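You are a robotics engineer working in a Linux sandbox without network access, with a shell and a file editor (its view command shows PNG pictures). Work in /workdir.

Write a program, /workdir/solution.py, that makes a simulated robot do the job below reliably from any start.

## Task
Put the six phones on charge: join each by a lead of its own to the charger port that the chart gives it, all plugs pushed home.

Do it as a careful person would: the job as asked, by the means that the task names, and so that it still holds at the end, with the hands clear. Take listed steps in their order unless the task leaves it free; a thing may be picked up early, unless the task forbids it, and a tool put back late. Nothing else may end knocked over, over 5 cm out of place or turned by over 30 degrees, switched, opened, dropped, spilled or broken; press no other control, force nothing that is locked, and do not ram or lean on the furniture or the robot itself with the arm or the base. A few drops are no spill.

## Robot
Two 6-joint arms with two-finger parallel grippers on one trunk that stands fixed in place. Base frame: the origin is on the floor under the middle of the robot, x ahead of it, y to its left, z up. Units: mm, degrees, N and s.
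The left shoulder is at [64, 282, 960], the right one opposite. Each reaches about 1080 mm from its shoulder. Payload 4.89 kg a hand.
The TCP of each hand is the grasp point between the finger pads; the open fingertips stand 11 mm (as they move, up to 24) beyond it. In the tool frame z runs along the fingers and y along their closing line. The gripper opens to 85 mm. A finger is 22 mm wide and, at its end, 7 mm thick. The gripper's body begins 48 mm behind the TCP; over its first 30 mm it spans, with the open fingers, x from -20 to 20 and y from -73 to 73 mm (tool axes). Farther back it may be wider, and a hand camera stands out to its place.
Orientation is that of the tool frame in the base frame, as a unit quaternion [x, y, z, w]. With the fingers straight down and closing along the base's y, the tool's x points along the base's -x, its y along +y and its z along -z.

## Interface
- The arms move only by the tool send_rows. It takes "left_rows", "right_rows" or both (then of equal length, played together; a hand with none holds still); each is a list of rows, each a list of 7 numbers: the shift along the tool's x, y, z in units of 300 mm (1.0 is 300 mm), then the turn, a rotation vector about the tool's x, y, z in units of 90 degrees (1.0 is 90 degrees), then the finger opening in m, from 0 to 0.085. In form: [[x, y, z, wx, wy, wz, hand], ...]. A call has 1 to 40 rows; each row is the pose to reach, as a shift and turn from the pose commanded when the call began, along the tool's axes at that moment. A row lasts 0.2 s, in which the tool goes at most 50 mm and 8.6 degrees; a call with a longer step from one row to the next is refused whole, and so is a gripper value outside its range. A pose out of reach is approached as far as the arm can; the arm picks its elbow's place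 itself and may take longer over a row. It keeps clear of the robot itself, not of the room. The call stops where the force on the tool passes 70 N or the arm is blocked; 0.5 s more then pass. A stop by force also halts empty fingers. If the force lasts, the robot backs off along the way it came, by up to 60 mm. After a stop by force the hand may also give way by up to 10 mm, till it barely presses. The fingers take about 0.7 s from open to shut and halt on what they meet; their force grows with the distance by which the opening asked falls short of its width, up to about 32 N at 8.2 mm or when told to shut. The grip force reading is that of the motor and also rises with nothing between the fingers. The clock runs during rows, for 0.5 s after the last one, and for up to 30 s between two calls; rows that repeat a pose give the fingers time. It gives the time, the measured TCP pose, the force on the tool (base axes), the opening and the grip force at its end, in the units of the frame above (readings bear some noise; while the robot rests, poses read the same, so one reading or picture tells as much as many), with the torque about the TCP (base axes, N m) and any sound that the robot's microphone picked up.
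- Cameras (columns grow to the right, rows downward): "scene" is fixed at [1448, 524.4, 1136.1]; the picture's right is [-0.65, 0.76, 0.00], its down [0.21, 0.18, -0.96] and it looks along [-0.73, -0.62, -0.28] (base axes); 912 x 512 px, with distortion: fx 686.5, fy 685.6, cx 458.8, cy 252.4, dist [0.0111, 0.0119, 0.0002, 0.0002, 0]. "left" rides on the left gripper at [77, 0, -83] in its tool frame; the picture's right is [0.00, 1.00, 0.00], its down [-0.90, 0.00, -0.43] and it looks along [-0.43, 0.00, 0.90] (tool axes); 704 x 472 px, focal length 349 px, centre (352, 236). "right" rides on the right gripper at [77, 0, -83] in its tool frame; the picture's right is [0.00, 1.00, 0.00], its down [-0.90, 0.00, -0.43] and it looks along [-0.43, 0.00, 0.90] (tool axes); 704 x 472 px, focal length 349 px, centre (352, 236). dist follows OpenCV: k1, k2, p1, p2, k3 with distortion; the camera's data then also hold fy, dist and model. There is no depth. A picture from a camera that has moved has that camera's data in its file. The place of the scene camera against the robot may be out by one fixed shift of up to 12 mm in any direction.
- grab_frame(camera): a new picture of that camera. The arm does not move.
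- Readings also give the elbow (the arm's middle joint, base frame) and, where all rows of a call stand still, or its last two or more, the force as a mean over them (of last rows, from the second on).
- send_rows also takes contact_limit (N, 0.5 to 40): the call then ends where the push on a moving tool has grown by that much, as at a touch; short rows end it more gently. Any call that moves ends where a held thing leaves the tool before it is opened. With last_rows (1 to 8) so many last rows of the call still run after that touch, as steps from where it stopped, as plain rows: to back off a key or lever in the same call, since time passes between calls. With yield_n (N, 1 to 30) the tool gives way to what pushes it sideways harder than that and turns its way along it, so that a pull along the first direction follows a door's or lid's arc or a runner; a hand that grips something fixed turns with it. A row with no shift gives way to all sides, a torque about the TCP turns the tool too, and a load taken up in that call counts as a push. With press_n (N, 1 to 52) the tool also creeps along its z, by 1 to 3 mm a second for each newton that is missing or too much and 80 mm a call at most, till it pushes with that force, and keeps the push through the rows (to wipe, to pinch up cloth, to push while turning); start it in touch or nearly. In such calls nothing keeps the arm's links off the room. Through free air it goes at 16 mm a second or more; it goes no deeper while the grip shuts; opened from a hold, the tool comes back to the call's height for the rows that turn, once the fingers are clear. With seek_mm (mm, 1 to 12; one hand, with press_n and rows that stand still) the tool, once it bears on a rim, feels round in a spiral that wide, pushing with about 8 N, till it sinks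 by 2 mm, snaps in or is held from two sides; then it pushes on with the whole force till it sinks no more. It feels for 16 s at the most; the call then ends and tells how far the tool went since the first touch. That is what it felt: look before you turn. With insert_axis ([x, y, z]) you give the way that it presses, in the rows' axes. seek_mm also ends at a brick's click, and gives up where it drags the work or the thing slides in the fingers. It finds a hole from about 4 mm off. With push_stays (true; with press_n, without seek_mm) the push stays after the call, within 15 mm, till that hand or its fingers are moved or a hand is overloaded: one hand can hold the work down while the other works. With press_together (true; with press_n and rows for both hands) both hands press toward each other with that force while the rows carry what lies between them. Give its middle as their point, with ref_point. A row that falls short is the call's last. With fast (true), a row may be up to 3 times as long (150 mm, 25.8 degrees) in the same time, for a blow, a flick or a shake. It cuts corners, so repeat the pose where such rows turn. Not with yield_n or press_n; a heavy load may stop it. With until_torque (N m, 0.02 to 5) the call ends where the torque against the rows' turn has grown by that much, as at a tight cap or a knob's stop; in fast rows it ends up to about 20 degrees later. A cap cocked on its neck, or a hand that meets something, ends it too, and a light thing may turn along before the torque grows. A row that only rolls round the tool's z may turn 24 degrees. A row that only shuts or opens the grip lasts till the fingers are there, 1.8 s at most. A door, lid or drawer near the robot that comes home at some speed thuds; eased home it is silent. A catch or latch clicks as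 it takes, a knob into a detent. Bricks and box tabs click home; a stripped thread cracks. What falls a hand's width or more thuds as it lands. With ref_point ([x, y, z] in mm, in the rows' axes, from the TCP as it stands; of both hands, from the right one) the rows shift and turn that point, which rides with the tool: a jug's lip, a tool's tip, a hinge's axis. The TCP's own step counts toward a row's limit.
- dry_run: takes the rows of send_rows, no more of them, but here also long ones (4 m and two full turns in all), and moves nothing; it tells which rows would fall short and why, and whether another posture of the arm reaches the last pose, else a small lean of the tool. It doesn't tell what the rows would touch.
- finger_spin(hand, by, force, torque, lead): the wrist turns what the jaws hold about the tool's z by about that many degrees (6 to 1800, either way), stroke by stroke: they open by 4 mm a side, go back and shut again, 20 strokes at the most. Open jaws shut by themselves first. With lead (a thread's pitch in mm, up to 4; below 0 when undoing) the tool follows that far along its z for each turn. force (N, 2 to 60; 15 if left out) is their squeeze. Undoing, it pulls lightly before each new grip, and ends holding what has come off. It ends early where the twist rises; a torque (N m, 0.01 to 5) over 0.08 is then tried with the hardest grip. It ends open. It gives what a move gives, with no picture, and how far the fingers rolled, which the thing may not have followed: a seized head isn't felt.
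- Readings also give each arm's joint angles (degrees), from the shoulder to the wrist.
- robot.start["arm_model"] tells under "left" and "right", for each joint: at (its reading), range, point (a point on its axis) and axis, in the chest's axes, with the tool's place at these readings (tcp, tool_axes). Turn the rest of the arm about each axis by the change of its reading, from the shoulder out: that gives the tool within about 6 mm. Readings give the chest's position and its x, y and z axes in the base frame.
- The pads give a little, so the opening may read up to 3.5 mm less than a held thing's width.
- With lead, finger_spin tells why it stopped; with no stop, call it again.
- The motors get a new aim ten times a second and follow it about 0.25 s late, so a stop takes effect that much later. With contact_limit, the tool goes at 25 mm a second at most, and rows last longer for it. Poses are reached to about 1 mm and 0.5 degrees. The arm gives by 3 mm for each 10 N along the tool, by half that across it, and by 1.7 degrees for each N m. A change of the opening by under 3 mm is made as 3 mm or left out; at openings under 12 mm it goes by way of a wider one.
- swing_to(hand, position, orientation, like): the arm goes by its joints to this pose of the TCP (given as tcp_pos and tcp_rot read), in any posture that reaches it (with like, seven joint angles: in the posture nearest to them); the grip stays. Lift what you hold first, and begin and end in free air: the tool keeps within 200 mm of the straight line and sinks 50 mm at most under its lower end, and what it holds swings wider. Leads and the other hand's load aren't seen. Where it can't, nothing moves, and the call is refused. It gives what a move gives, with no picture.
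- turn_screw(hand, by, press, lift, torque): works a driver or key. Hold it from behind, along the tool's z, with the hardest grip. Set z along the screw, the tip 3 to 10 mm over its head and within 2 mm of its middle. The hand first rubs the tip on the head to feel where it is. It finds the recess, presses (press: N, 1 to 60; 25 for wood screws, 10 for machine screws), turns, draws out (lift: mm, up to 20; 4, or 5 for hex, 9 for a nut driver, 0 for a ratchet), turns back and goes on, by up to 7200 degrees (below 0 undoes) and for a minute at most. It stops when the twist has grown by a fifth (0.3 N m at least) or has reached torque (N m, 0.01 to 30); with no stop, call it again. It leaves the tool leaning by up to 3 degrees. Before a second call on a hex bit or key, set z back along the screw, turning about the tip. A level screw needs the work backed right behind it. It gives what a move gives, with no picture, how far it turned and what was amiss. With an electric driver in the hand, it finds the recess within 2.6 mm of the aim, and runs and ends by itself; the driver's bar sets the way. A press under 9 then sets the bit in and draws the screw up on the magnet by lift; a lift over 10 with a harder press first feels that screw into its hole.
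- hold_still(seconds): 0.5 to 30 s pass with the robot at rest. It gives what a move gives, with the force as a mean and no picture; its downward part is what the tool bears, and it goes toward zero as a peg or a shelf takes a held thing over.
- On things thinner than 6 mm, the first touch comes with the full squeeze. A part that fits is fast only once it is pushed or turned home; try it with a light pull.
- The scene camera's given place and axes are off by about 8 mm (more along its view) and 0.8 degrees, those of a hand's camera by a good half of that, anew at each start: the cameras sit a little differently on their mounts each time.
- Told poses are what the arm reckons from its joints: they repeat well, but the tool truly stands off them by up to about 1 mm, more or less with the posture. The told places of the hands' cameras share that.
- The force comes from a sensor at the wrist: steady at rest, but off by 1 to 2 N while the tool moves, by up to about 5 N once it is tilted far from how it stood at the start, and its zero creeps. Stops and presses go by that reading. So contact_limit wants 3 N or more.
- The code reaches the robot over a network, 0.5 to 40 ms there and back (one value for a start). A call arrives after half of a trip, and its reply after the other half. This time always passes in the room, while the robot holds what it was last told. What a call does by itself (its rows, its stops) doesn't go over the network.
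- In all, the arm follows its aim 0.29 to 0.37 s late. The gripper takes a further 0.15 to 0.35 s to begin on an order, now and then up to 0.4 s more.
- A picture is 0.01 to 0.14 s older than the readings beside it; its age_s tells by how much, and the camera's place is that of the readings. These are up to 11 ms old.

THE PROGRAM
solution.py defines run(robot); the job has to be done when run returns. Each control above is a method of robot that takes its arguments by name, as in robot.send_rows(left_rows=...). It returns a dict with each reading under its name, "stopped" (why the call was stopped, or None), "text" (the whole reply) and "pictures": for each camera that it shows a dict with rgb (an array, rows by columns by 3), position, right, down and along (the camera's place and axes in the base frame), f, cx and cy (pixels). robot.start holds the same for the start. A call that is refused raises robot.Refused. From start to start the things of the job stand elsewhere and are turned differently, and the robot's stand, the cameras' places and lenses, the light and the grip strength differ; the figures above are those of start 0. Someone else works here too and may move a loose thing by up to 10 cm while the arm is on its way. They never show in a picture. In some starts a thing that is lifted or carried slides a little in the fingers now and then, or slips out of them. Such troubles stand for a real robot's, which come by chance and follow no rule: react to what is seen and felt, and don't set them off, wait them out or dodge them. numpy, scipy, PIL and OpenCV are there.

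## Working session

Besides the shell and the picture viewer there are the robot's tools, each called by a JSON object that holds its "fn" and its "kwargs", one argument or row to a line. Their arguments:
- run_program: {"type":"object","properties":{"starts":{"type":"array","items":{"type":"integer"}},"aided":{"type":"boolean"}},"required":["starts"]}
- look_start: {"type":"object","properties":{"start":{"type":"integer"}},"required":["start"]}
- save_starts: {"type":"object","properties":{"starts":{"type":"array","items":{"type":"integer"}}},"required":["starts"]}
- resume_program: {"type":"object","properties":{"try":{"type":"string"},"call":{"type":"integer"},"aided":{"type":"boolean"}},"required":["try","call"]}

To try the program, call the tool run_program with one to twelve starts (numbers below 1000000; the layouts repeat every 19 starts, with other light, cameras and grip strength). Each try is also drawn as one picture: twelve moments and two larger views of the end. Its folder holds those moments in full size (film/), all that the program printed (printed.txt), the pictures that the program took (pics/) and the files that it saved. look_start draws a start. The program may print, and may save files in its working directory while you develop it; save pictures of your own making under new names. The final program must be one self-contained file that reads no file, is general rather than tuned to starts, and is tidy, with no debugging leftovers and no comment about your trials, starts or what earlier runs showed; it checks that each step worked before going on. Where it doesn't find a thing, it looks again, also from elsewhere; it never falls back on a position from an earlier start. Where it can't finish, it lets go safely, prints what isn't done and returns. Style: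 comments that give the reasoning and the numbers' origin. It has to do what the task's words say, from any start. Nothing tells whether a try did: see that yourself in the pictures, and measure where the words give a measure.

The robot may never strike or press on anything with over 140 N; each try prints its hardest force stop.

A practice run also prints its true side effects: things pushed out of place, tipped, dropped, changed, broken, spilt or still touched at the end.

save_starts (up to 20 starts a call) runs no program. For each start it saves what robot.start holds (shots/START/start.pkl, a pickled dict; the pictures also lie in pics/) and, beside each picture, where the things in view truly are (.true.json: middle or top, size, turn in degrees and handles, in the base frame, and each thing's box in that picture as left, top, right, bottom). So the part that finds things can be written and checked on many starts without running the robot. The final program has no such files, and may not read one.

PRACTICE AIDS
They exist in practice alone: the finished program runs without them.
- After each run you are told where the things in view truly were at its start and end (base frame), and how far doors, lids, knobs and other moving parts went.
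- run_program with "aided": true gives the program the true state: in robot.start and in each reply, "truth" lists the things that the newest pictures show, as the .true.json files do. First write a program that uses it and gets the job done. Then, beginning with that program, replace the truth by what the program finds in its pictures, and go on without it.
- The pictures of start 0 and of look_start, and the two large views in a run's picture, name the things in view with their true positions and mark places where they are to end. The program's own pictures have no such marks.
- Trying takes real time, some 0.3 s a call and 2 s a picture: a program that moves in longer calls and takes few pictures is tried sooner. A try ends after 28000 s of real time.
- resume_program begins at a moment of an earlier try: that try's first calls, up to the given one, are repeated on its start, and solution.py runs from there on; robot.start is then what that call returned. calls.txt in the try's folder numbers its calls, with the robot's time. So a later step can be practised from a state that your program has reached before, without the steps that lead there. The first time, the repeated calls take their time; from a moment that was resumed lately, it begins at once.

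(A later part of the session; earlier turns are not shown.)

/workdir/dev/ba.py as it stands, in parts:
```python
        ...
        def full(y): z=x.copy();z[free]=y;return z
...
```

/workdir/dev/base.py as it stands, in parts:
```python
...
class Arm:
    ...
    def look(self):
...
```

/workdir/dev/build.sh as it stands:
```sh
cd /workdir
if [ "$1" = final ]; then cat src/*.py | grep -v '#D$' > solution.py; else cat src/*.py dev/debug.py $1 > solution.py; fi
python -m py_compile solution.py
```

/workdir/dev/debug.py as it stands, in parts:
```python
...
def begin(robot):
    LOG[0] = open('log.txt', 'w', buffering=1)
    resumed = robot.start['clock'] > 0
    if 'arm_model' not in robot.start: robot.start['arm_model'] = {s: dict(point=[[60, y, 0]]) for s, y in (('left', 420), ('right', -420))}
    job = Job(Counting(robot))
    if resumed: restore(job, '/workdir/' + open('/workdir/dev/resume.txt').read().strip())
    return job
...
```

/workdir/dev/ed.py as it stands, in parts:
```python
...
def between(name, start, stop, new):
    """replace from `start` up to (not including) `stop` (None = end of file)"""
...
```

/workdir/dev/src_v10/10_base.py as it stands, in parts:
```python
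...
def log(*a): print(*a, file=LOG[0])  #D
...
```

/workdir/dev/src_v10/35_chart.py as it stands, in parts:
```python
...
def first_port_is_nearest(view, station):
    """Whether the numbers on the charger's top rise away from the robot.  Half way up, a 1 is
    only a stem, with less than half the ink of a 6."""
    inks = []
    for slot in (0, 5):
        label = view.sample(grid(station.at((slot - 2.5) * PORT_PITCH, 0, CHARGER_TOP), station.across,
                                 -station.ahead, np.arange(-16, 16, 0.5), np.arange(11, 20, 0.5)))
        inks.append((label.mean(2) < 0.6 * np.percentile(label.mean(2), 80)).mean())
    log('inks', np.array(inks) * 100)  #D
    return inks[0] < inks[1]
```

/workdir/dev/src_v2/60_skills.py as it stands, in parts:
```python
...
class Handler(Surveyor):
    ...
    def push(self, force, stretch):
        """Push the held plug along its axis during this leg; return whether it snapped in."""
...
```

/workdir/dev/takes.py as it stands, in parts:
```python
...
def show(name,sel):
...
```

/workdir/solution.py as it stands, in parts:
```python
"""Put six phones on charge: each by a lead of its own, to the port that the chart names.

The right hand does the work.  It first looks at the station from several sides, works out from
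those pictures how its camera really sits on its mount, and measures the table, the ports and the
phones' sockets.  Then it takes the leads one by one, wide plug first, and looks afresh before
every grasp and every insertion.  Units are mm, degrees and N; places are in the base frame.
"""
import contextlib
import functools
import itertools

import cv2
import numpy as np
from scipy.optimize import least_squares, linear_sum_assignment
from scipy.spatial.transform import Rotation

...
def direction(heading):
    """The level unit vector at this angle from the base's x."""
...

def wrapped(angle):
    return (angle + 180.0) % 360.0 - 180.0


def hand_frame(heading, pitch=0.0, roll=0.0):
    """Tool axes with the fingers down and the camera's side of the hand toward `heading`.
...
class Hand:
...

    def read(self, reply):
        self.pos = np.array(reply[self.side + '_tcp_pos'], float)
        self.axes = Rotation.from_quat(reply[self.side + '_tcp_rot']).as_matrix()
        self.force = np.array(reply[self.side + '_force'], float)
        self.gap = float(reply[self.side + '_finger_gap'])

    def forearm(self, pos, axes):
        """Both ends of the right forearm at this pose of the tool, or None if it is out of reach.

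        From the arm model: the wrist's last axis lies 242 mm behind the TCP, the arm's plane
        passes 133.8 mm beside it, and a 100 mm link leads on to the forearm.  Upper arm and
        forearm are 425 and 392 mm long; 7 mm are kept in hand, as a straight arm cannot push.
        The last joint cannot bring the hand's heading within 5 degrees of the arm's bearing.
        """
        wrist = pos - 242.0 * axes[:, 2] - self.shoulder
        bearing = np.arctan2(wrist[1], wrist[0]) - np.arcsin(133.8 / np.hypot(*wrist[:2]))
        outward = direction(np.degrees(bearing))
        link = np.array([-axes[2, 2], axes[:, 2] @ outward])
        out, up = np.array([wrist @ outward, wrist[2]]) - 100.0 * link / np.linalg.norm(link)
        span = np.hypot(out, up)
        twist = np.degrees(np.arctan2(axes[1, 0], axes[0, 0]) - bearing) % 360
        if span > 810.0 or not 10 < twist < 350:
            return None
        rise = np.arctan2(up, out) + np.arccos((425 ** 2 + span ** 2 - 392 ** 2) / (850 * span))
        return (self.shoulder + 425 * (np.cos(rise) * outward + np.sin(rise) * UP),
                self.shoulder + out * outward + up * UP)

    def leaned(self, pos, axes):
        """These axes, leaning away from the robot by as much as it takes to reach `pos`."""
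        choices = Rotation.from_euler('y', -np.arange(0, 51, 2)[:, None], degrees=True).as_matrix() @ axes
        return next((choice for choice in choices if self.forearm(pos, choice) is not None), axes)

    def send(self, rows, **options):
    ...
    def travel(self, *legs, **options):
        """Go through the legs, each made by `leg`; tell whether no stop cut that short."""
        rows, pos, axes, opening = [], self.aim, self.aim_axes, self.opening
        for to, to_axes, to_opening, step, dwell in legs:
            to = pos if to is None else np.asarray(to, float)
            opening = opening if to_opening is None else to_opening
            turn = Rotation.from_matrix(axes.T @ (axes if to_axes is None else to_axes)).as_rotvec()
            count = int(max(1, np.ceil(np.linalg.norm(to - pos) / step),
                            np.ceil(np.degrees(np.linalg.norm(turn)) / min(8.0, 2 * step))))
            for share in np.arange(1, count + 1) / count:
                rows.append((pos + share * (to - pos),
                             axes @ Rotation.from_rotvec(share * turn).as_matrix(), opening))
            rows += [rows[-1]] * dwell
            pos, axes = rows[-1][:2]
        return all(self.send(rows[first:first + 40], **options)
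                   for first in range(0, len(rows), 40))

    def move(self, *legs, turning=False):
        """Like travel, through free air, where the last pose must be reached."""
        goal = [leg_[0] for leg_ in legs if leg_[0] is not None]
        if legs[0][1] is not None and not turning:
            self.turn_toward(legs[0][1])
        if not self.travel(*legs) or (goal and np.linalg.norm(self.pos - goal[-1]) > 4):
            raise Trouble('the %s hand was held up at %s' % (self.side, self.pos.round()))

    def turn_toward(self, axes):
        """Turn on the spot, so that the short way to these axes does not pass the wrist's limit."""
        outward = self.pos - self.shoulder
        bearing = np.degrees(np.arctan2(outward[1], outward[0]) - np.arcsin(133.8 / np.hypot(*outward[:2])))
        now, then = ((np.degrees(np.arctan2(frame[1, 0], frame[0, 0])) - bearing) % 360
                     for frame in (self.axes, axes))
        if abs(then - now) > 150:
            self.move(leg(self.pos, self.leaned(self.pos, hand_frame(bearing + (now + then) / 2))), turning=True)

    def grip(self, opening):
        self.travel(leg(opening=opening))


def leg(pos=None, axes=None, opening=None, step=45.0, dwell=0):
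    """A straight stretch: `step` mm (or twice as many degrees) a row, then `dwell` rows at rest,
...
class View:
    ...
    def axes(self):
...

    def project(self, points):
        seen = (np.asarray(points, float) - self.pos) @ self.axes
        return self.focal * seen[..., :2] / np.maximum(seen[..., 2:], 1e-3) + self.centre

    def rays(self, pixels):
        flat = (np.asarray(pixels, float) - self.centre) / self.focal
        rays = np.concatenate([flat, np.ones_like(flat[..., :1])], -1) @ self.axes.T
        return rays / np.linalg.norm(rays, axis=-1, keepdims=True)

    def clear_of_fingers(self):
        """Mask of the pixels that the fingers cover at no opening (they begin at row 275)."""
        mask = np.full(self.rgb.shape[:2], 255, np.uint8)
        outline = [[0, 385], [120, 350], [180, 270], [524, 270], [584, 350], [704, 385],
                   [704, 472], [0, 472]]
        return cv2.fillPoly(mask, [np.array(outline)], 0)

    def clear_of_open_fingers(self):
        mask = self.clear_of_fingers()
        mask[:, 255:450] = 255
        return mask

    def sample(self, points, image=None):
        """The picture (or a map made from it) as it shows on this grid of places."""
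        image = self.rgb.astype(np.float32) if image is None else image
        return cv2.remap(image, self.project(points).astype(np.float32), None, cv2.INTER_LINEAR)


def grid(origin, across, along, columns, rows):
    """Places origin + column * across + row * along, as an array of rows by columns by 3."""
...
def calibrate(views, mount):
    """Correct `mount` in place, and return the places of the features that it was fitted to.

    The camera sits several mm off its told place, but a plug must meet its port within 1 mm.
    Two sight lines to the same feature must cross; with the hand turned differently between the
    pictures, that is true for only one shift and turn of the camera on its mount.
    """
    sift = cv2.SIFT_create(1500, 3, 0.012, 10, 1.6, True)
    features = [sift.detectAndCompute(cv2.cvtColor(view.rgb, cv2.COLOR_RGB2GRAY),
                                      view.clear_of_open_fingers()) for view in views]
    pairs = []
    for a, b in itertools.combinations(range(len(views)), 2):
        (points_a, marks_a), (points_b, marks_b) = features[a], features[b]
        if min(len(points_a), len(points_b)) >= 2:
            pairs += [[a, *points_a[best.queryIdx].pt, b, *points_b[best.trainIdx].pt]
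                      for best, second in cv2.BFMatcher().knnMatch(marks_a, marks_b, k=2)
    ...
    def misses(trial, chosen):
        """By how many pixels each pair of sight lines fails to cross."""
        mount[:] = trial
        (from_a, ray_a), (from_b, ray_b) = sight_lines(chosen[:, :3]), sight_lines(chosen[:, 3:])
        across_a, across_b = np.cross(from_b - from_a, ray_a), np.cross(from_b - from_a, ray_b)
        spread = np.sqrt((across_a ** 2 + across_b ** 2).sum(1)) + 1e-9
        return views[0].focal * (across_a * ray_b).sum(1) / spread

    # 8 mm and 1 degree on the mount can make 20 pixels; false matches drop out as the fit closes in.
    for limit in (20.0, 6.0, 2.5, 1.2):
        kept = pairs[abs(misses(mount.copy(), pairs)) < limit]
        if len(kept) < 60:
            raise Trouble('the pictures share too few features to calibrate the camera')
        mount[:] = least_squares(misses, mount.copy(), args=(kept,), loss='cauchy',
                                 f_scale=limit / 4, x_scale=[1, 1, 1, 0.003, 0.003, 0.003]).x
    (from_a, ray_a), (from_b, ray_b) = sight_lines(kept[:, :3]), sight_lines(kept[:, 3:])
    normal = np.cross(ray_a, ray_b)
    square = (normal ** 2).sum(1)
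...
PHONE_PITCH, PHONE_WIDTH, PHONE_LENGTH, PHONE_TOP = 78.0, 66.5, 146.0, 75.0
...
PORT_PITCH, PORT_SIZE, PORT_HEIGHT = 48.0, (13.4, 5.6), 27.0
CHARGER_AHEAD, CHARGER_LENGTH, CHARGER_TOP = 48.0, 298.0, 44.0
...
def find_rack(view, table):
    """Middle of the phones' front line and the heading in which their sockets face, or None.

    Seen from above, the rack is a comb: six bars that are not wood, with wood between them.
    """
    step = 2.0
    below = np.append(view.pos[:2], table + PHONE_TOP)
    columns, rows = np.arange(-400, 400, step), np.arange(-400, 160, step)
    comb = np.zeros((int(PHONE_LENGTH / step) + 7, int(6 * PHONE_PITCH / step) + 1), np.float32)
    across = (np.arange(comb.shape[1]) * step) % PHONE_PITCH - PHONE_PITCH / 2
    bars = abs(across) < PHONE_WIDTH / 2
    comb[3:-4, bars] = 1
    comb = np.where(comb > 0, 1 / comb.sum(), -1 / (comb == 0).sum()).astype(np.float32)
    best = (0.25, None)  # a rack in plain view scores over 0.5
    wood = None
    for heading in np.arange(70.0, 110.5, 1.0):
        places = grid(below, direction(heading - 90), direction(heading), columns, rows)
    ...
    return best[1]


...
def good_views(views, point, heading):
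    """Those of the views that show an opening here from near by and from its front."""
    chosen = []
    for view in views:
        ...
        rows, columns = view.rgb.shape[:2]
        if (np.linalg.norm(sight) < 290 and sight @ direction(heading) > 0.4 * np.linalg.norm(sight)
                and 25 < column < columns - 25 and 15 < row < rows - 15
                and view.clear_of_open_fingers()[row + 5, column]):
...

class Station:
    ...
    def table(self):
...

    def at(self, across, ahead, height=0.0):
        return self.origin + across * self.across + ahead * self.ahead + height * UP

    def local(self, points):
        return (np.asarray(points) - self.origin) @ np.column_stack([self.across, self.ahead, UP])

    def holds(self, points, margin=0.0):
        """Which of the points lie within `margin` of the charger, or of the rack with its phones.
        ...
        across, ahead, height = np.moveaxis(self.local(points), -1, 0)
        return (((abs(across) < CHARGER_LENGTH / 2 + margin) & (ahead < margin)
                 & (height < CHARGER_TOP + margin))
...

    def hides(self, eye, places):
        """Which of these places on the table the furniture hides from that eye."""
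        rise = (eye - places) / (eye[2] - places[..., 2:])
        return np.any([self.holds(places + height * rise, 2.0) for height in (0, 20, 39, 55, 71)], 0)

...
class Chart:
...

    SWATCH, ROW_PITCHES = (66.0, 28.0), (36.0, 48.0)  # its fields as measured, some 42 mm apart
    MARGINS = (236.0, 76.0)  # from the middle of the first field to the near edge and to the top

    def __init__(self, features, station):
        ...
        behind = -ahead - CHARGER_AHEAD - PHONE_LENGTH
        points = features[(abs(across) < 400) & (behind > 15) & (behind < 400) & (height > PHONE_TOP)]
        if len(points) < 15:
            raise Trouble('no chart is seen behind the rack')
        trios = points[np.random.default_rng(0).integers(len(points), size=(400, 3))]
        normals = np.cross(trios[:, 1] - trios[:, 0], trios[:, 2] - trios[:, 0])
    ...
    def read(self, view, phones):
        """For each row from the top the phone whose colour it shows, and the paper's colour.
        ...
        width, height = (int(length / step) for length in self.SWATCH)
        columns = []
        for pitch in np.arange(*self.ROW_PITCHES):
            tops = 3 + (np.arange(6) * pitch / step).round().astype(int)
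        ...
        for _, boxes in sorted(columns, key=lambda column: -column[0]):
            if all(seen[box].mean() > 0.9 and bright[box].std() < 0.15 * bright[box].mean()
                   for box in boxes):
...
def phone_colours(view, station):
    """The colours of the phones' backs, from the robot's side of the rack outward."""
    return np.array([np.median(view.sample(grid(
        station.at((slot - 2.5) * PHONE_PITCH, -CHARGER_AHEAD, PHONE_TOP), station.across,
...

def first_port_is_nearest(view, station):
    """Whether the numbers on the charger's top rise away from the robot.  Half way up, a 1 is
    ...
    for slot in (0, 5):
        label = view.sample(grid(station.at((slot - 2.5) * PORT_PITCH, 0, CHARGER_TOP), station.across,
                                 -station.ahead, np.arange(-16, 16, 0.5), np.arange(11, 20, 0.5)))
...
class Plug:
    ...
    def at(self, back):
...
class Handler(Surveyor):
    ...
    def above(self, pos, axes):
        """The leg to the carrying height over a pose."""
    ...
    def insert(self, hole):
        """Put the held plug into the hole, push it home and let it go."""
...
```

```bash
cd /workdir; cp solution.py tmp/final_v10.py
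cat > dev/astdiff.py <<'E'
import ast, sys, difflib
def norm(p):
    t = ast.parse(open(p).read())
    for n in ast.walk(t):
        if isinstance(n, (ast.FunctionDef, ast.ClassDef, ast.Module)) and ast.get_docstring(n) is not None:
            n.body = n.body[1:] or [ast.Pass()]
    return ast.unparse(t).splitlines()
for l in difflib.unified_diff(norm(sys.argv[1]), norm(sys.argv[2]), n=0, lineterm=''):
    if not l.startswith('@@'): print(l[:210])
E
cat > tmp/e1.py <<'E'
import sys; sys.path.insert(0,'/workdir/dev'); from ed import *
between(B, '"""Put six phones', 'import contextlib', '''"""Put six phones on charge: each by a lead of its own, to the port that the chart names.

The right hand does the work, and its camera all the looking:

1. It looks at the station from several sides, works out from those pictures how the camera really
   sits on its mount, measures the ports and the phones' sockets, and reads the chart.
2. It takes the leads one by one, and finds their plugs afresh before every grasp.  A plug that is
   out of reach or hemmed in is first slid into the open with a fingertip.
3. It feels each plug into its hole and pushes until the snap is heard.  The grip's width tells of
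   a slip, and a pop of a plug that has come out again; either is put right.
4. It looks at all the seated plugs from close by, and puts in afresh any that stands askew.

Units are mm, degrees and N, and places are in the base frame.
"""
''')
sub(B, '''def wrapped(angle):
''', '''def wrapped(angle):
    """The same angle between -180 and 180 degrees."""
''')
sub(B, '''        choices = Rotation.from_euler('y', -np.arange(0, 51, 2)[:, None], degrees=True).as_matrix() @ axes
        return next((choice for choice in choices if self.forearm(pos, choice) is not None), axes)
''', '''        leans = Rotation.from_euler('y', -np.arange(0, 51, 2)[:, None], degrees=True).as_matrix()
        return next((choice for choice in leans @ axes if self.forearm(pos, choice)), axes)
''')
sub(B, '''        """Turn on the spot, so that the short way to these axes does not pass the wrist's limit."""
        outward = self.pos - self.shoulder
        bearing = np.degrees(np.arctan2(outward[1], outward[0]) - np.arcsin(133.8 / np.hypot(*outward[:2])))
        now, then = ((np.degrees(np.arctan2(frame[1, 0], frame[0, 0])) - bearing) % 360
                     for frame in (self.axes, axes))
        if abs(then - now) > 150:
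            self.move(leg(self.pos, self.leaned(self.pos, hand_frame(bearing + (now + then) / 2))), turning=True)
''', '''        """Turn half way on the spot, if the short way to these axes may pass the wrist's limit."""
        bearing = self.bearing(self.pos)
        now, then = ((heading_of(frame[:, 0]) - bearing) % 360 for frame in (self.axes, axes))
        if abs(then - now) > 150:
            half_way = self.leaned(self.pos, hand_frame(bearing + (now + then) / 2))
            self.move(leg(self.pos, half_way), turning=True)
''')
sub(B, '''def wrapped(angle):''', '''def heading_of(vector):
    """The angle from the base's x at which this vector points, as seen from above."""
    return np.degrees(np.arctan2(vector[1], vector[0]))


def wrapped(angle):''')
between(B, '    def forearm(self', '        link = np.array', '''    def bearing(self, wrist):
        """The heading of the right arm's plane, which passes 133.8 mm beside the wrist."""
        outward = wrist - self.shoulder
        return heading_of(outward) - np.degrees(np.arcsin(133.8 / np.hypot(*outward[:2])))

    def forearm(self, pos, axes):
        """Both ends of the right forearm at this pose of the tool, or None if it is out of reach.

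        From the arm model: the wrist's last axis lies 242 mm behind the TCP, and a 100 mm link
        leads on to the forearm.  Upper arm and forearm are 425 and 392 mm long; 7 mm are kept in
        hand, as a straight arm cannot push.  The last joint cannot bring the hand's heading
        within 5 degrees of the arm's bearing, and another 5 are kept in hand.
        """
        bearing = self.bearing(pos - 242.0 * axes[:, 2])
        wrist, outward = pos - 242.0 * axes[:, 2] - self.shoulder, direction(bearing)
''')
sub(B, '''        twist = np.degrees(np.arctan2(axes[1, 0], axes[0, 0]) - bearing) % 360
''', '''        twist = (heading_of(axes[:, 0]) - bearing) % 360
''')
sub(B, '''        """Go through the legs, each made by `leg`; tell whether no stop cut that short."""
''', '''        """Go through the legs, each made by `leg`; tell whether no stop cut that short.

        A call takes 40 rows, each of at most 50 mm and 8.6 degrees.
        """
''')
sub(B, '''        """Like travel, through free air, where the last pose must be reached."""
        goal = [leg_[0] for leg_ in legs if leg_[0] is not None]
''', '''        """Like travel, through free air, where the last pose must be reached."""
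        goal = [pos for pos, *_ in legs if pos is not None]
''')
sub(B, '''    def read(self, reply):
''', '''    def read(self, reply):
        """Keep this arm's readings."""
''')
sub(B, '''    def grip(self, opening):
''', '''    def grip(self, opening):
        """Set the opening on the spot; such a row lasts until the fingers are there."""
''')

sub(C, '''    def project(self, points):
''', '''    def project(self, points):
        """The pixels at which these places show."""
''')
sub(C, '''    def rays(self, pixels):
''', '''    def rays(self, pixels):
        """The directions in which these pixels look."""
''')
sub(C, '''    def clear_of_open_fingers(self):
''', '''    def clear_of_open_fingers(self):
        """The same for the wide open fingers, between which 195 columns stay free."""
''')
sub(C, '''        outline = [[0, 385], [120, 350], [180, 270], [524, 270], [584, 350], [704, 385],
                   [704, 472], [0, 472]]
        return cv2.fillPoly(mask, [np.array(outline)], 0)
''', '''        corners = [[0, 385], [120, 350], [180, 270], [524, 270], [584, 350], [704, 385],
                   [704, 472], [0, 472]]
        return cv2.fillPoly(mask, [np.array(corners)], 0)
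''')
between(C, '    def clear_of_fingers(self):', '    def sample(self', '''    def clear_of_open_fingers(self):
        """Mask of the pixels that the open fingers leave free.  They show under row 275, on
        either side of the columns 255 to 450."""
        mask = np.full(self.rgb.shape[:2], 255, np.uint8)
        corners = [[0, 385], [120, 350], [180, 270], [524, 270], [584, 350], [704, 385],
                   [704, 472], [0, 472]]
        cv2.fillPoly(mask, [np.array(corners)], 0)
        mask[:, 255:450] = 255
        return mask

''')
sub(C, '''    # 8 mm and 1 degree on the mount can make 20 pixels; false matches drop out as the fit closes in.
''', '''    # 8 mm and 1 degree on the mount can make 20 pixels; false matches drop out as the fit narrows.
''')
sub(C, '''    sift = cv2.SIFT_create(''', '''    # The low contrast threshold lets the grain of the wood count too.
    sift = cv2.SIFT_create(''')

sub(S, '''    best = (0.25, None)  # a rack in plain view scores over 0.5
''', '''    best = (0.25, None)  # half of what a rack in plain view scores
''')
sub(S, '''    """Those of the views that show an opening here from near by and from its front."""
''', '''    """Those of the views that show an opening here from its front, and at over a pixel a mm."""
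''')
sub(S, '''        if (np.linalg.norm(sight) < 290 and sight @ direction(heading) > 0.4 * np.linalg.norm(sight)
''', '''        distance = np.linalg.norm(sight)
        if (distance < 290 and sight @ direction(heading) > 0.4 * distance
''')
sub(S, '''    def at(self, across, ahead, height=0.0):
''', '''    def at(self, across, ahead, height=0.0):
        """The place so far along the charger away from the robot, before it, and over the table."""
''')
sub(S, '''    def local(self, points):
''', '''    def local(self, points):
        """The reverse of `at`."""
''')
between(S, '        return (((abs(across) < CHARGER_LENGTH', '    def hides', '''        charger = ((abs(across) < CHARGER_LENGTH / 2 + margin) & (ahead < margin)
                   & (height < CHARGER_TOP + margin))
        rack = ((abs(across) < 3 * PHONE_PITCH + 7 + margin) & (ahead < 5 - CHARGER_AHEAD + margin)
                & (height < PHONE_TOP + margin))
        return charger | rack

''')
between(S, '        return np.any([self.holds(places', None, '''        heights = (0, 20, 39, 55, 71)  # over the places; they meet the tops of charger and phones
        return np.any([self.holds(places + height * rise, 2.0) for height in heights], 0)

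''')

sub(H, '''    SWATCH, ROW_PITCHES = (66.0, 28.0), (36.0, 48.0)  # its fields as measured, some 42 mm apart
''', '''    SWATCH, ROW_PITCHES = (66.0, 28.0), (36.0, 48.0)  # its fields as measured, some 40 mm apart
''')
sub(H, '''        points = features[(abs(across) < 400) & (behind > 15) & (behind < 400) & (height > PHONE_TOP)]
''', '''        points = features[(abs(across) < 400) & (behind > 15) & (behind < 400)
                          & (height > PHONE_TOP)]
''')
sub(H, '''        trios = points[''', '''        # Of 400 planes through three features each, the fullest that faces the leads is kept.
        trios = points[''')
sub(H, '''        columns = []
        for pitch in np.arange''', '''        # The column of fields is a comb of six colourful bars with paper around them.
        columns = []
        for pitch in np.arange''')
sub(H, '''            if all(seen[box].mean() > 0.9''', '''            # Lettering is colourful at its edges too, but not of an even brightness.
            if all(seen[box].mean() > 0.9''')
between(H, '    return np.array([np.median(view.sample(grid(', 'def first_port', '''    fronts = [station.at((slot - 2.5) * PHONE_PITCH, -CHARGER_AHEAD, PHONE_TOP) for slot in range(6)]
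    return np.array([np.median(view.sample(grid(
        front, station.across, -station.ahead, np.arange(-20, 21, 2), np.arange(15, 70, 2))), (0, 1))
        for front in fronts])


''')
between(H, '    fronts = [station.at(', 'def first_port', '''    colours = []
    for slot in range(6):
        front = station.at((slot - 2.5) * PHONE_PITCH, -CHARGER_AHEAD, PHONE_TOP)
        patch = grid(front, station.across, -station.ahead, range(-20, 21, 2), range(15, 70, 2))
        colours.append(np.median(view.sample(patch), (0, 1)))
    return np.array(colours)


''')
between(H, '        label = view.sample(grid(', "    log('inks'", '''        front = station.at((slot - 2.5) * PORT_PITCH, 0, CHARGER_TOP)
        label = view.sample(grid(front, station.across, -station.ahead, np.arange(-16, 16, 0.5),
                                 np.arange(11, 20, 0.5))).mean(2)
        inks.append((label < 0.6 * np.percentile(label, 80)).mean())
''')
E
python tmp/e1.py; grep -n 'clear_of_fingers' src/*.py; sh dev/build.sh final; python dev/astdiff.py tmp/final_v10.py solution.py; awk 'length>100{print NR": "$0}' solution.py | head -70
```

```text
--- 
+++ 
+
+def heading_of(vector):
+    return np.degrees(np.arctan2(vector[1], vector[0]))
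+    def bearing(self, wrist):
+        outward = wrist - self.shoulder
+        return heading_of(outward) - np.degrees(np.arcsin(133.8 / np.hypot(*outward[:2])))
+
-        wrist = pos - 242.0 * axes[:, 2] - self.shoulder
-        bearing = np.arctan2(wrist[1], wrist[0]) - np.arcsin(133.8 / np.hypot(*wrist[:2]))
-        outward = direction(np.degrees(bearing))
+        bearing = self.bearing(pos - 242.0 * axes[:, 2])
+        wrist, outward = (pos - 242.0 * axes[:, 2] - self.shoulder, direction(bearing))
-        twist = np.degrees(np.arctan2(axes[1, 0], axes[0, 0]) - bearing) % 360
+        twist = (heading_of(axes[:, 0]) - bearing) % 360
-        choices = Rotation.from_euler('y', -np.arange(0, 51, 2)[:, None], degrees=True).as_matrix() @ axes
-        return next((choice for choice in choices if self.forearm(pos, choice) is not None), axes)
+        leans = Rotation.from_euler('y', -np.arange(0, 51, 2)[:, None], degrees=True).as_matrix()
+        return next((choice for choice in leans @ axes if self.forearm(pos, choice)), axes)
-        goal = [leg_[0] for leg_ in legs if leg_[0] is not None]
+        goal = [pos for pos, *_ in legs if pos is not None]
-        outward = self.pos - self.shoulder
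-        bearing = np.degrees(np.arctan2(outward[1], outward[0]) - np.arcsin(133.8 / np.hypot(*outward[:2])))
-        now, then = ((np.degrees(np.arctan2(frame[1, 0], frame[0, 0])) - bearing) % 360 for frame in (self.axes, axes))
+        bearing = self.bearing(self.pos)
+        now, then = ((heading_of(frame[:, 0]) - bearing) % 360 for frame in (self.axes, axes))
-            self.move(leg(self.pos, self.leaned(self.pos, hand_frame(bearing + (now + then) / 2))), turning=True)
+            half_way = self.leaned(self.pos, hand_frame(bearing + (now + then) / 2))
+            self.move(leg(self.pos, half_way), turning=True)
-    def clear_of_fingers(self):
+    def clear_of_open_fingers(self):
-        outline = [[0, 385], [120, 350], [180, 270], [524, 270], [584, 350], [704, 385], [704, 472], [0, 472]]
-        return cv2.fillPoly(mask, [np.array(outline)], 0)
-
-    def clear_of_open_fingers(self):
-        mask = self.clear_of_fingers()
+        corners = [[0, 385], [120, 350], [180, 270], [524, 270], [584, 350], [704, 385], [704, 472], [0, 472]]
+        cv2.fillPoly(mask, [np.array(corners)], 0)
-        if np.linalg.norm(sight) < 290 and sight @ direction(heading) > 0.4 * np.linalg.norm(sight) and (25 < column < columns - 25) and (15 < row < rows - 15) and view.clear_of_open_fingers()[row + 5, column]
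+        distance = np.linalg.norm(sight)
+        if distance < 290 and sight @ direction(heading) > 0.4 * distance and (25 < column < columns - 25) and (15 < row < rows - 15) and view.clear_of_open_fingers()[row + 5, column]:
-        return (abs(across) < CHARGER_LENGTH / 2 + margin) & (ahead < margin) & (height < CHARGER_TOP + margin) | (abs(across) < 3 * PHONE_PITCH + 7 + margin) & (ahead < 5 - CHARGER_AHEAD + margin) & (height <
+        charger = (abs(across) < CHARGER_LENGTH / 2 + margin) & (ahead < margin) & (height < CHARGER_TOP + margin)
+        rack = (abs(across) < 3 * PHONE_PITCH + 7 + margin) & (ahead < 5 - CHARGER_AHEAD + margin) & (height < PHONE_TOP + margin)
+        return charger | rack
-        return np.any([self.holds(places + height * rise, 2.0) for height in (0, 20, 39, 55, 71)], 0)
+        heights = (0, 20, 39, 55, 71)
+        return np.any([self.holds(places + height * rise, 2.0) for height in heights], 0)
-    return np.array([np.median(view.sample(grid(station.at((slot - 2.5) * PHONE_PITCH, -CHARGER_AHEAD, PHONE_TOP), station.across, -station.ahead, np.arange(-20, 21, 2), np.arange(15, 70, 2))), (0, 1)) for slo
+    colours = []
+    for slot in range(6):
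+        front = station.at((slot - 2.5) * PHONE_PITCH, -CHARGER_AHEAD, PHONE_TOP)
+        patch = grid(front, station.across, -station.ahead, range(-20, 21, 2), range(15, 70, 2))
+        colours.append(np.median(view.sample(patch), (0, 1)))
+    return np.array(colours)
-        label = view.sample(grid(station.at((slot - 2.5) * PORT_PITCH, 0, CHARGER_TOP), station.across, -station.ahead, np.arange(-16, 16, 0.5), np.arange(11, 20, 0.5)))
-        inks.append((label.mean(2) < 0.6 * np.percentile(label.mean(2), 80)).mean())
+        front = station.at((slot - 2.5) * PORT_PITCH, 0, CHARGER_TOP)
+        label = view.sample(grid(front, station.across, -station.ahead, np.arange(-16, 16, 0.5), np.arange(11, 20, 0.5))).mean(2)
+        inks.append((label < 0.6 * np.percentile(label, 80)).mean())
584:         plug = Plug(kind or self.kind, self.front, self.heading + turn, self.white, self.score, tilt)
602:     shape |= ((abs(across) < kind.tip_width / 2 + wider / 2) & (back > -kind.tip_length - longer / 2)
651:         bare = (np.hypot(*np.moveaxis(tint[..., 1:] - wood[1:], -1, 0)) < 0.12) & self.seen[::4, ::4]
656:             blurred = [cv2.GaussianBlur(layer, (0, 0), 3) + 0.01 * cv2.GaussianBlur(layer, (0, 0), 15)
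680:         return cv2.remap(layer.astype(np.float32, copy=False), self.cells(points).astype(np.float32),
694:                 corners = [point + across * (girth + 1.5) * side + along * 3 * plug.axis + up * girth / 2 * UP
696:                 cells = cv2.convexHull(self.cells(self.as_seen(np.array(corners))).round().astype(np.int32))
722:         body = grid(plug.front, direction(plug.heading - 90), plug.axis, np.arange(-5, 6), np.arange(kind.length))
741:             answers.append(cv2.filter2D(colours, -1, cv2.warpAffine(weights[..., 0], turn, (73, 73))))
747:             peaks = np.argwhere((best == cv2.dilate(best, np.ones((9, 9), np.uint8))) & (best > 0.25))
750:                 if all(np.linalg.norm(middle - plug.middle) > 11 or plug.score < 0.6 for plug in found):
753:                     found += [self.plug_near(rough.moved(0, flip), (WIDE, SMALL)) for flip in (0, 180)]
762:         cable = cv2.GaussianBlur(0.4 * self.cover + 0.6 * self.colours[..., int(white)], (0, 0), 1.2)
771:             costs = (costs[:, None] + (turns / 45) ** 2 + ((turns - bends[:, None]) / 30) ** 2).ravel()
813:     normal, other_normal = np.cross(plug.front - eye, plug.axis), np.cross(other.front - other_eye, other.axis)
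834:     plug = in_space(max(found, key=lambda plug: plug.score - abs(plug.middle[2] - table) / 500), top, slanted)
862:                 profile = view.sample(grid(trial.front, across, trial.axis, columns, rows), tint).mean(0)
864:                 left, right = (np.interp(shifts + side * flank, columns[3:-3], edges) for side in (-1, 1))
896:         self.hand.move(leg(pos, self.hand.leaned(pos, hand_frame(heading, pitch, roll)), 85, dwell=dwell))
905:         return [self.look_from(self.station.at(*stand[:3]), self.station.heading + stand[3], *stand[4:])
924:             self.station = Station(middle + CHARGER_AHEAD * direction(heading) - PHONE_TOP * UP, heading)
939:         self.station = Station(middle - PORT_HEIGHT * UP, np.degrees(np.arctan2(run[1], run[0])) + 90)
944:         place, contrast = find_hole(good_views(views, guess, station.heading), guess, station.heading,
951:         views = self.look_around([(min(across, 115) + aside, -10, 135, 0, -35, 0) for aside in (-70, 0)])
961:         hand.move(leg(top + 60 * UP, hand_frame(station.heading), 0, dwell=2), leg(top + 5 * UP, dwell=2))
969:         for stand in ((20, 0, 240, 0, -45, 0), (90, 0, 240, 0, -45, 0), (-60, 0, 240, 0, -45, 0), None):
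998:             sockets.append(Hole('phone %d in the rack' % (slot + 1), SMALL, guess if place is None else place))
1004:         ports = [Hole('port %d' % (row + 1), WIDE, station.at((slot - 2.5) * PORT_PITCH, 0, PORT_HEIGHT - AXIS_DROP))
1063:         self.rough = bool(plug.tilt or plug.middle[2] > table + 5 or pitch not in pitches or roll > 2)
1076:         self.over = self.pos + (kind.height + 1.5) * UP  # where the shut fingers just clear the plug
1089:     a plug out of its seat, so one in a hole is given twice the room that errors of sight ask for."""
1157:                                         leg(hand.pos + lift * (UP - lean * across), step=30), **options)
1174:                 pos = rough.middle + aside * direction(heading + 90) - (112 + 1.5 * roll) * axes[:, 2]
1205:             return (np.square(choice) @ [1, 0.5, 4] + 3 * abs(turn) * roll + 200 * (pitch not in pitches)
1241:         places = np.array([grid(over + axes @ [0, 0, FINGER_LENGTH] + height * UP, sideways, backward,
1264:             risk = (crossed(high, row & (abs(across - aside) < 9)) + abs(aside) / 150 + abs(back) / 100
1268:                 risk += crossed(low, row & (abs(abs(across) - grasp.opening / 2 - FINGER_THICK / 2) < 4))
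1286:                        plug.kind.width / 2 + np.arange(2, 5.1, 0.5), np.arange(2, plug.kind.length + 1))
1290:                               slanted.read(slanted.cover, slanted.as_seen(flank))).max(1).mean() > 0.65
1297:         hand.move(leg(high, hand.leaned(high, axes), 0, dwell=2), leg(entry - 35 * axes[:, 2], axes, step=30))
1299:         if not hand.travel(leg(entry, step=5, dwell=1), leg(over, step=5, dwell=1), contact_limit=5):
1300:             hand.travel(leg(np.append(hand.pos[:2], over[2]), step=3), leg(over, step=3, dwell=1), contact_limit=5)
1317:             if not hand.travel(leg(np.append(grasp.pos[:2], hand.aim[2]), step=4, dwell=1), contact_limit=5):
1331:         front = hand.axes.T @ (plug.middle - hand.pos) * [1, 0, 1] - kind.length / 2 * plug_axis(grasp.pitch)
1364:         hand.travel(self.above(pos, axes), leg(pos + 20 * UP, hand.leaned(pos + 20 * UP, axes), step=25, dwell=1))
1393:                 axes = hand_frame(plug.heading + skew + share * turn, 0, roll + share * (last_roll - roll))
1398:             last_roll = next((less for less in rolls if self.reaches(*pose(1, less - 2 * np.sign(roll)))), roll)
1408:         choices = (itertools.product((0, -7), range(-180, 180, 5), range(36, lean + 1)) if nearer else
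1411:                        if all(self.fits(pos - sink, axes, 0, self.seated()) for pos, axes in stroke(*choice))), None)
1413:             return self.slide(end, shift * min(22 / np.linalg.norm(shift), 1), 0, tops, nearer + 1.5)
1496:             turn = Rotation.from_rotvec(nose * pitch * axes[:, 1] + roll * station.ahead, degrees=True)
1499:                 slack = hand.aim + hand.aim_axes @ self.hold.front - (to + to_axes @ self.hold.front)
1542:                        key=lambda place: not self.fits(place, axes, hole.kind.width + 4, self.seated()))[attempt]
1544:         clear = hand.travel(leg(entry, step=5, dwell=1), leg(before, axes, step=5, dwell=1), contact_limit=6)
1556:                 hand.move(leg(before + 1.6 * (offset[0] * station.across + offset[1] * UP), axes, dwell=1))
1564:         for offset in [(0, 0), (-3, 0), (1, 0), (-1, 0), (0, 1), (0, -1), (1, 1), (-1, 1), (1, -1), (-1, -1)] * clear:
1597:         """Note that an end has left its hole.  Its cable would lay it some way before the charger."""
1618:                       if self.reaches(grasp.over + offset * station.across + 35 * UP, grasp.axes) or not offset]
1621:             self.come_over(end, grasp.over + UP, grasp.axes, asides[(end.fumbles - 1) % len(asides)])
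1636:             raise Trouble('the fingers closed to %.1f mm on the plug in %s' % (hand.gap, end.hole.name))
1679:     OVERVIEWS = np.array([(-10, 95, 290, 0, 10, 0), (-180, 90, 260, 0, 10, 20), (80, 70, 250, 0, 10, 8)])
1701:             overlay = Overlay([top] + [Tabletop(view, self.station) for view in self.look_around(stands[1:])])
1725:                                       + 3 * max(0.62 - plug.score, 0) + 0.9 * (plug.white != end.white)
1775:         return (apart[:, 1:].min(1) < np.minimum(room, apart[:, 0] - 1)).any(0) | (apart[:2, -1].min(0) < 23)
1812:                 here, there = (station.local(where) - station.local(hole.place) for where in (plug.middle, places))
1813:                 crossing = here[1] + (there[:, 1] - here[1]) * abs(here[0]) / (abs(here[0] - there[:, 0]) + 1e-6)
1815:         costs += 100 * self.wrong_side(end, places) * (np.linalg.norm(plug.middle - end.twin.plug.middle) < 90)
1842:             other = min(in_the_way, key=lambda other: np.linalg.norm(other.plug.middle - end.plug.middle))
1847:         shift, turn = (goal.middle - end.plug.middle) * [1, 1, 0], wrapped(goal.heading - end.plug.heading)
1861:             return min(spares, key=lambda other: np.linalg.norm(other.place - hole.partner.place), default=None)
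```

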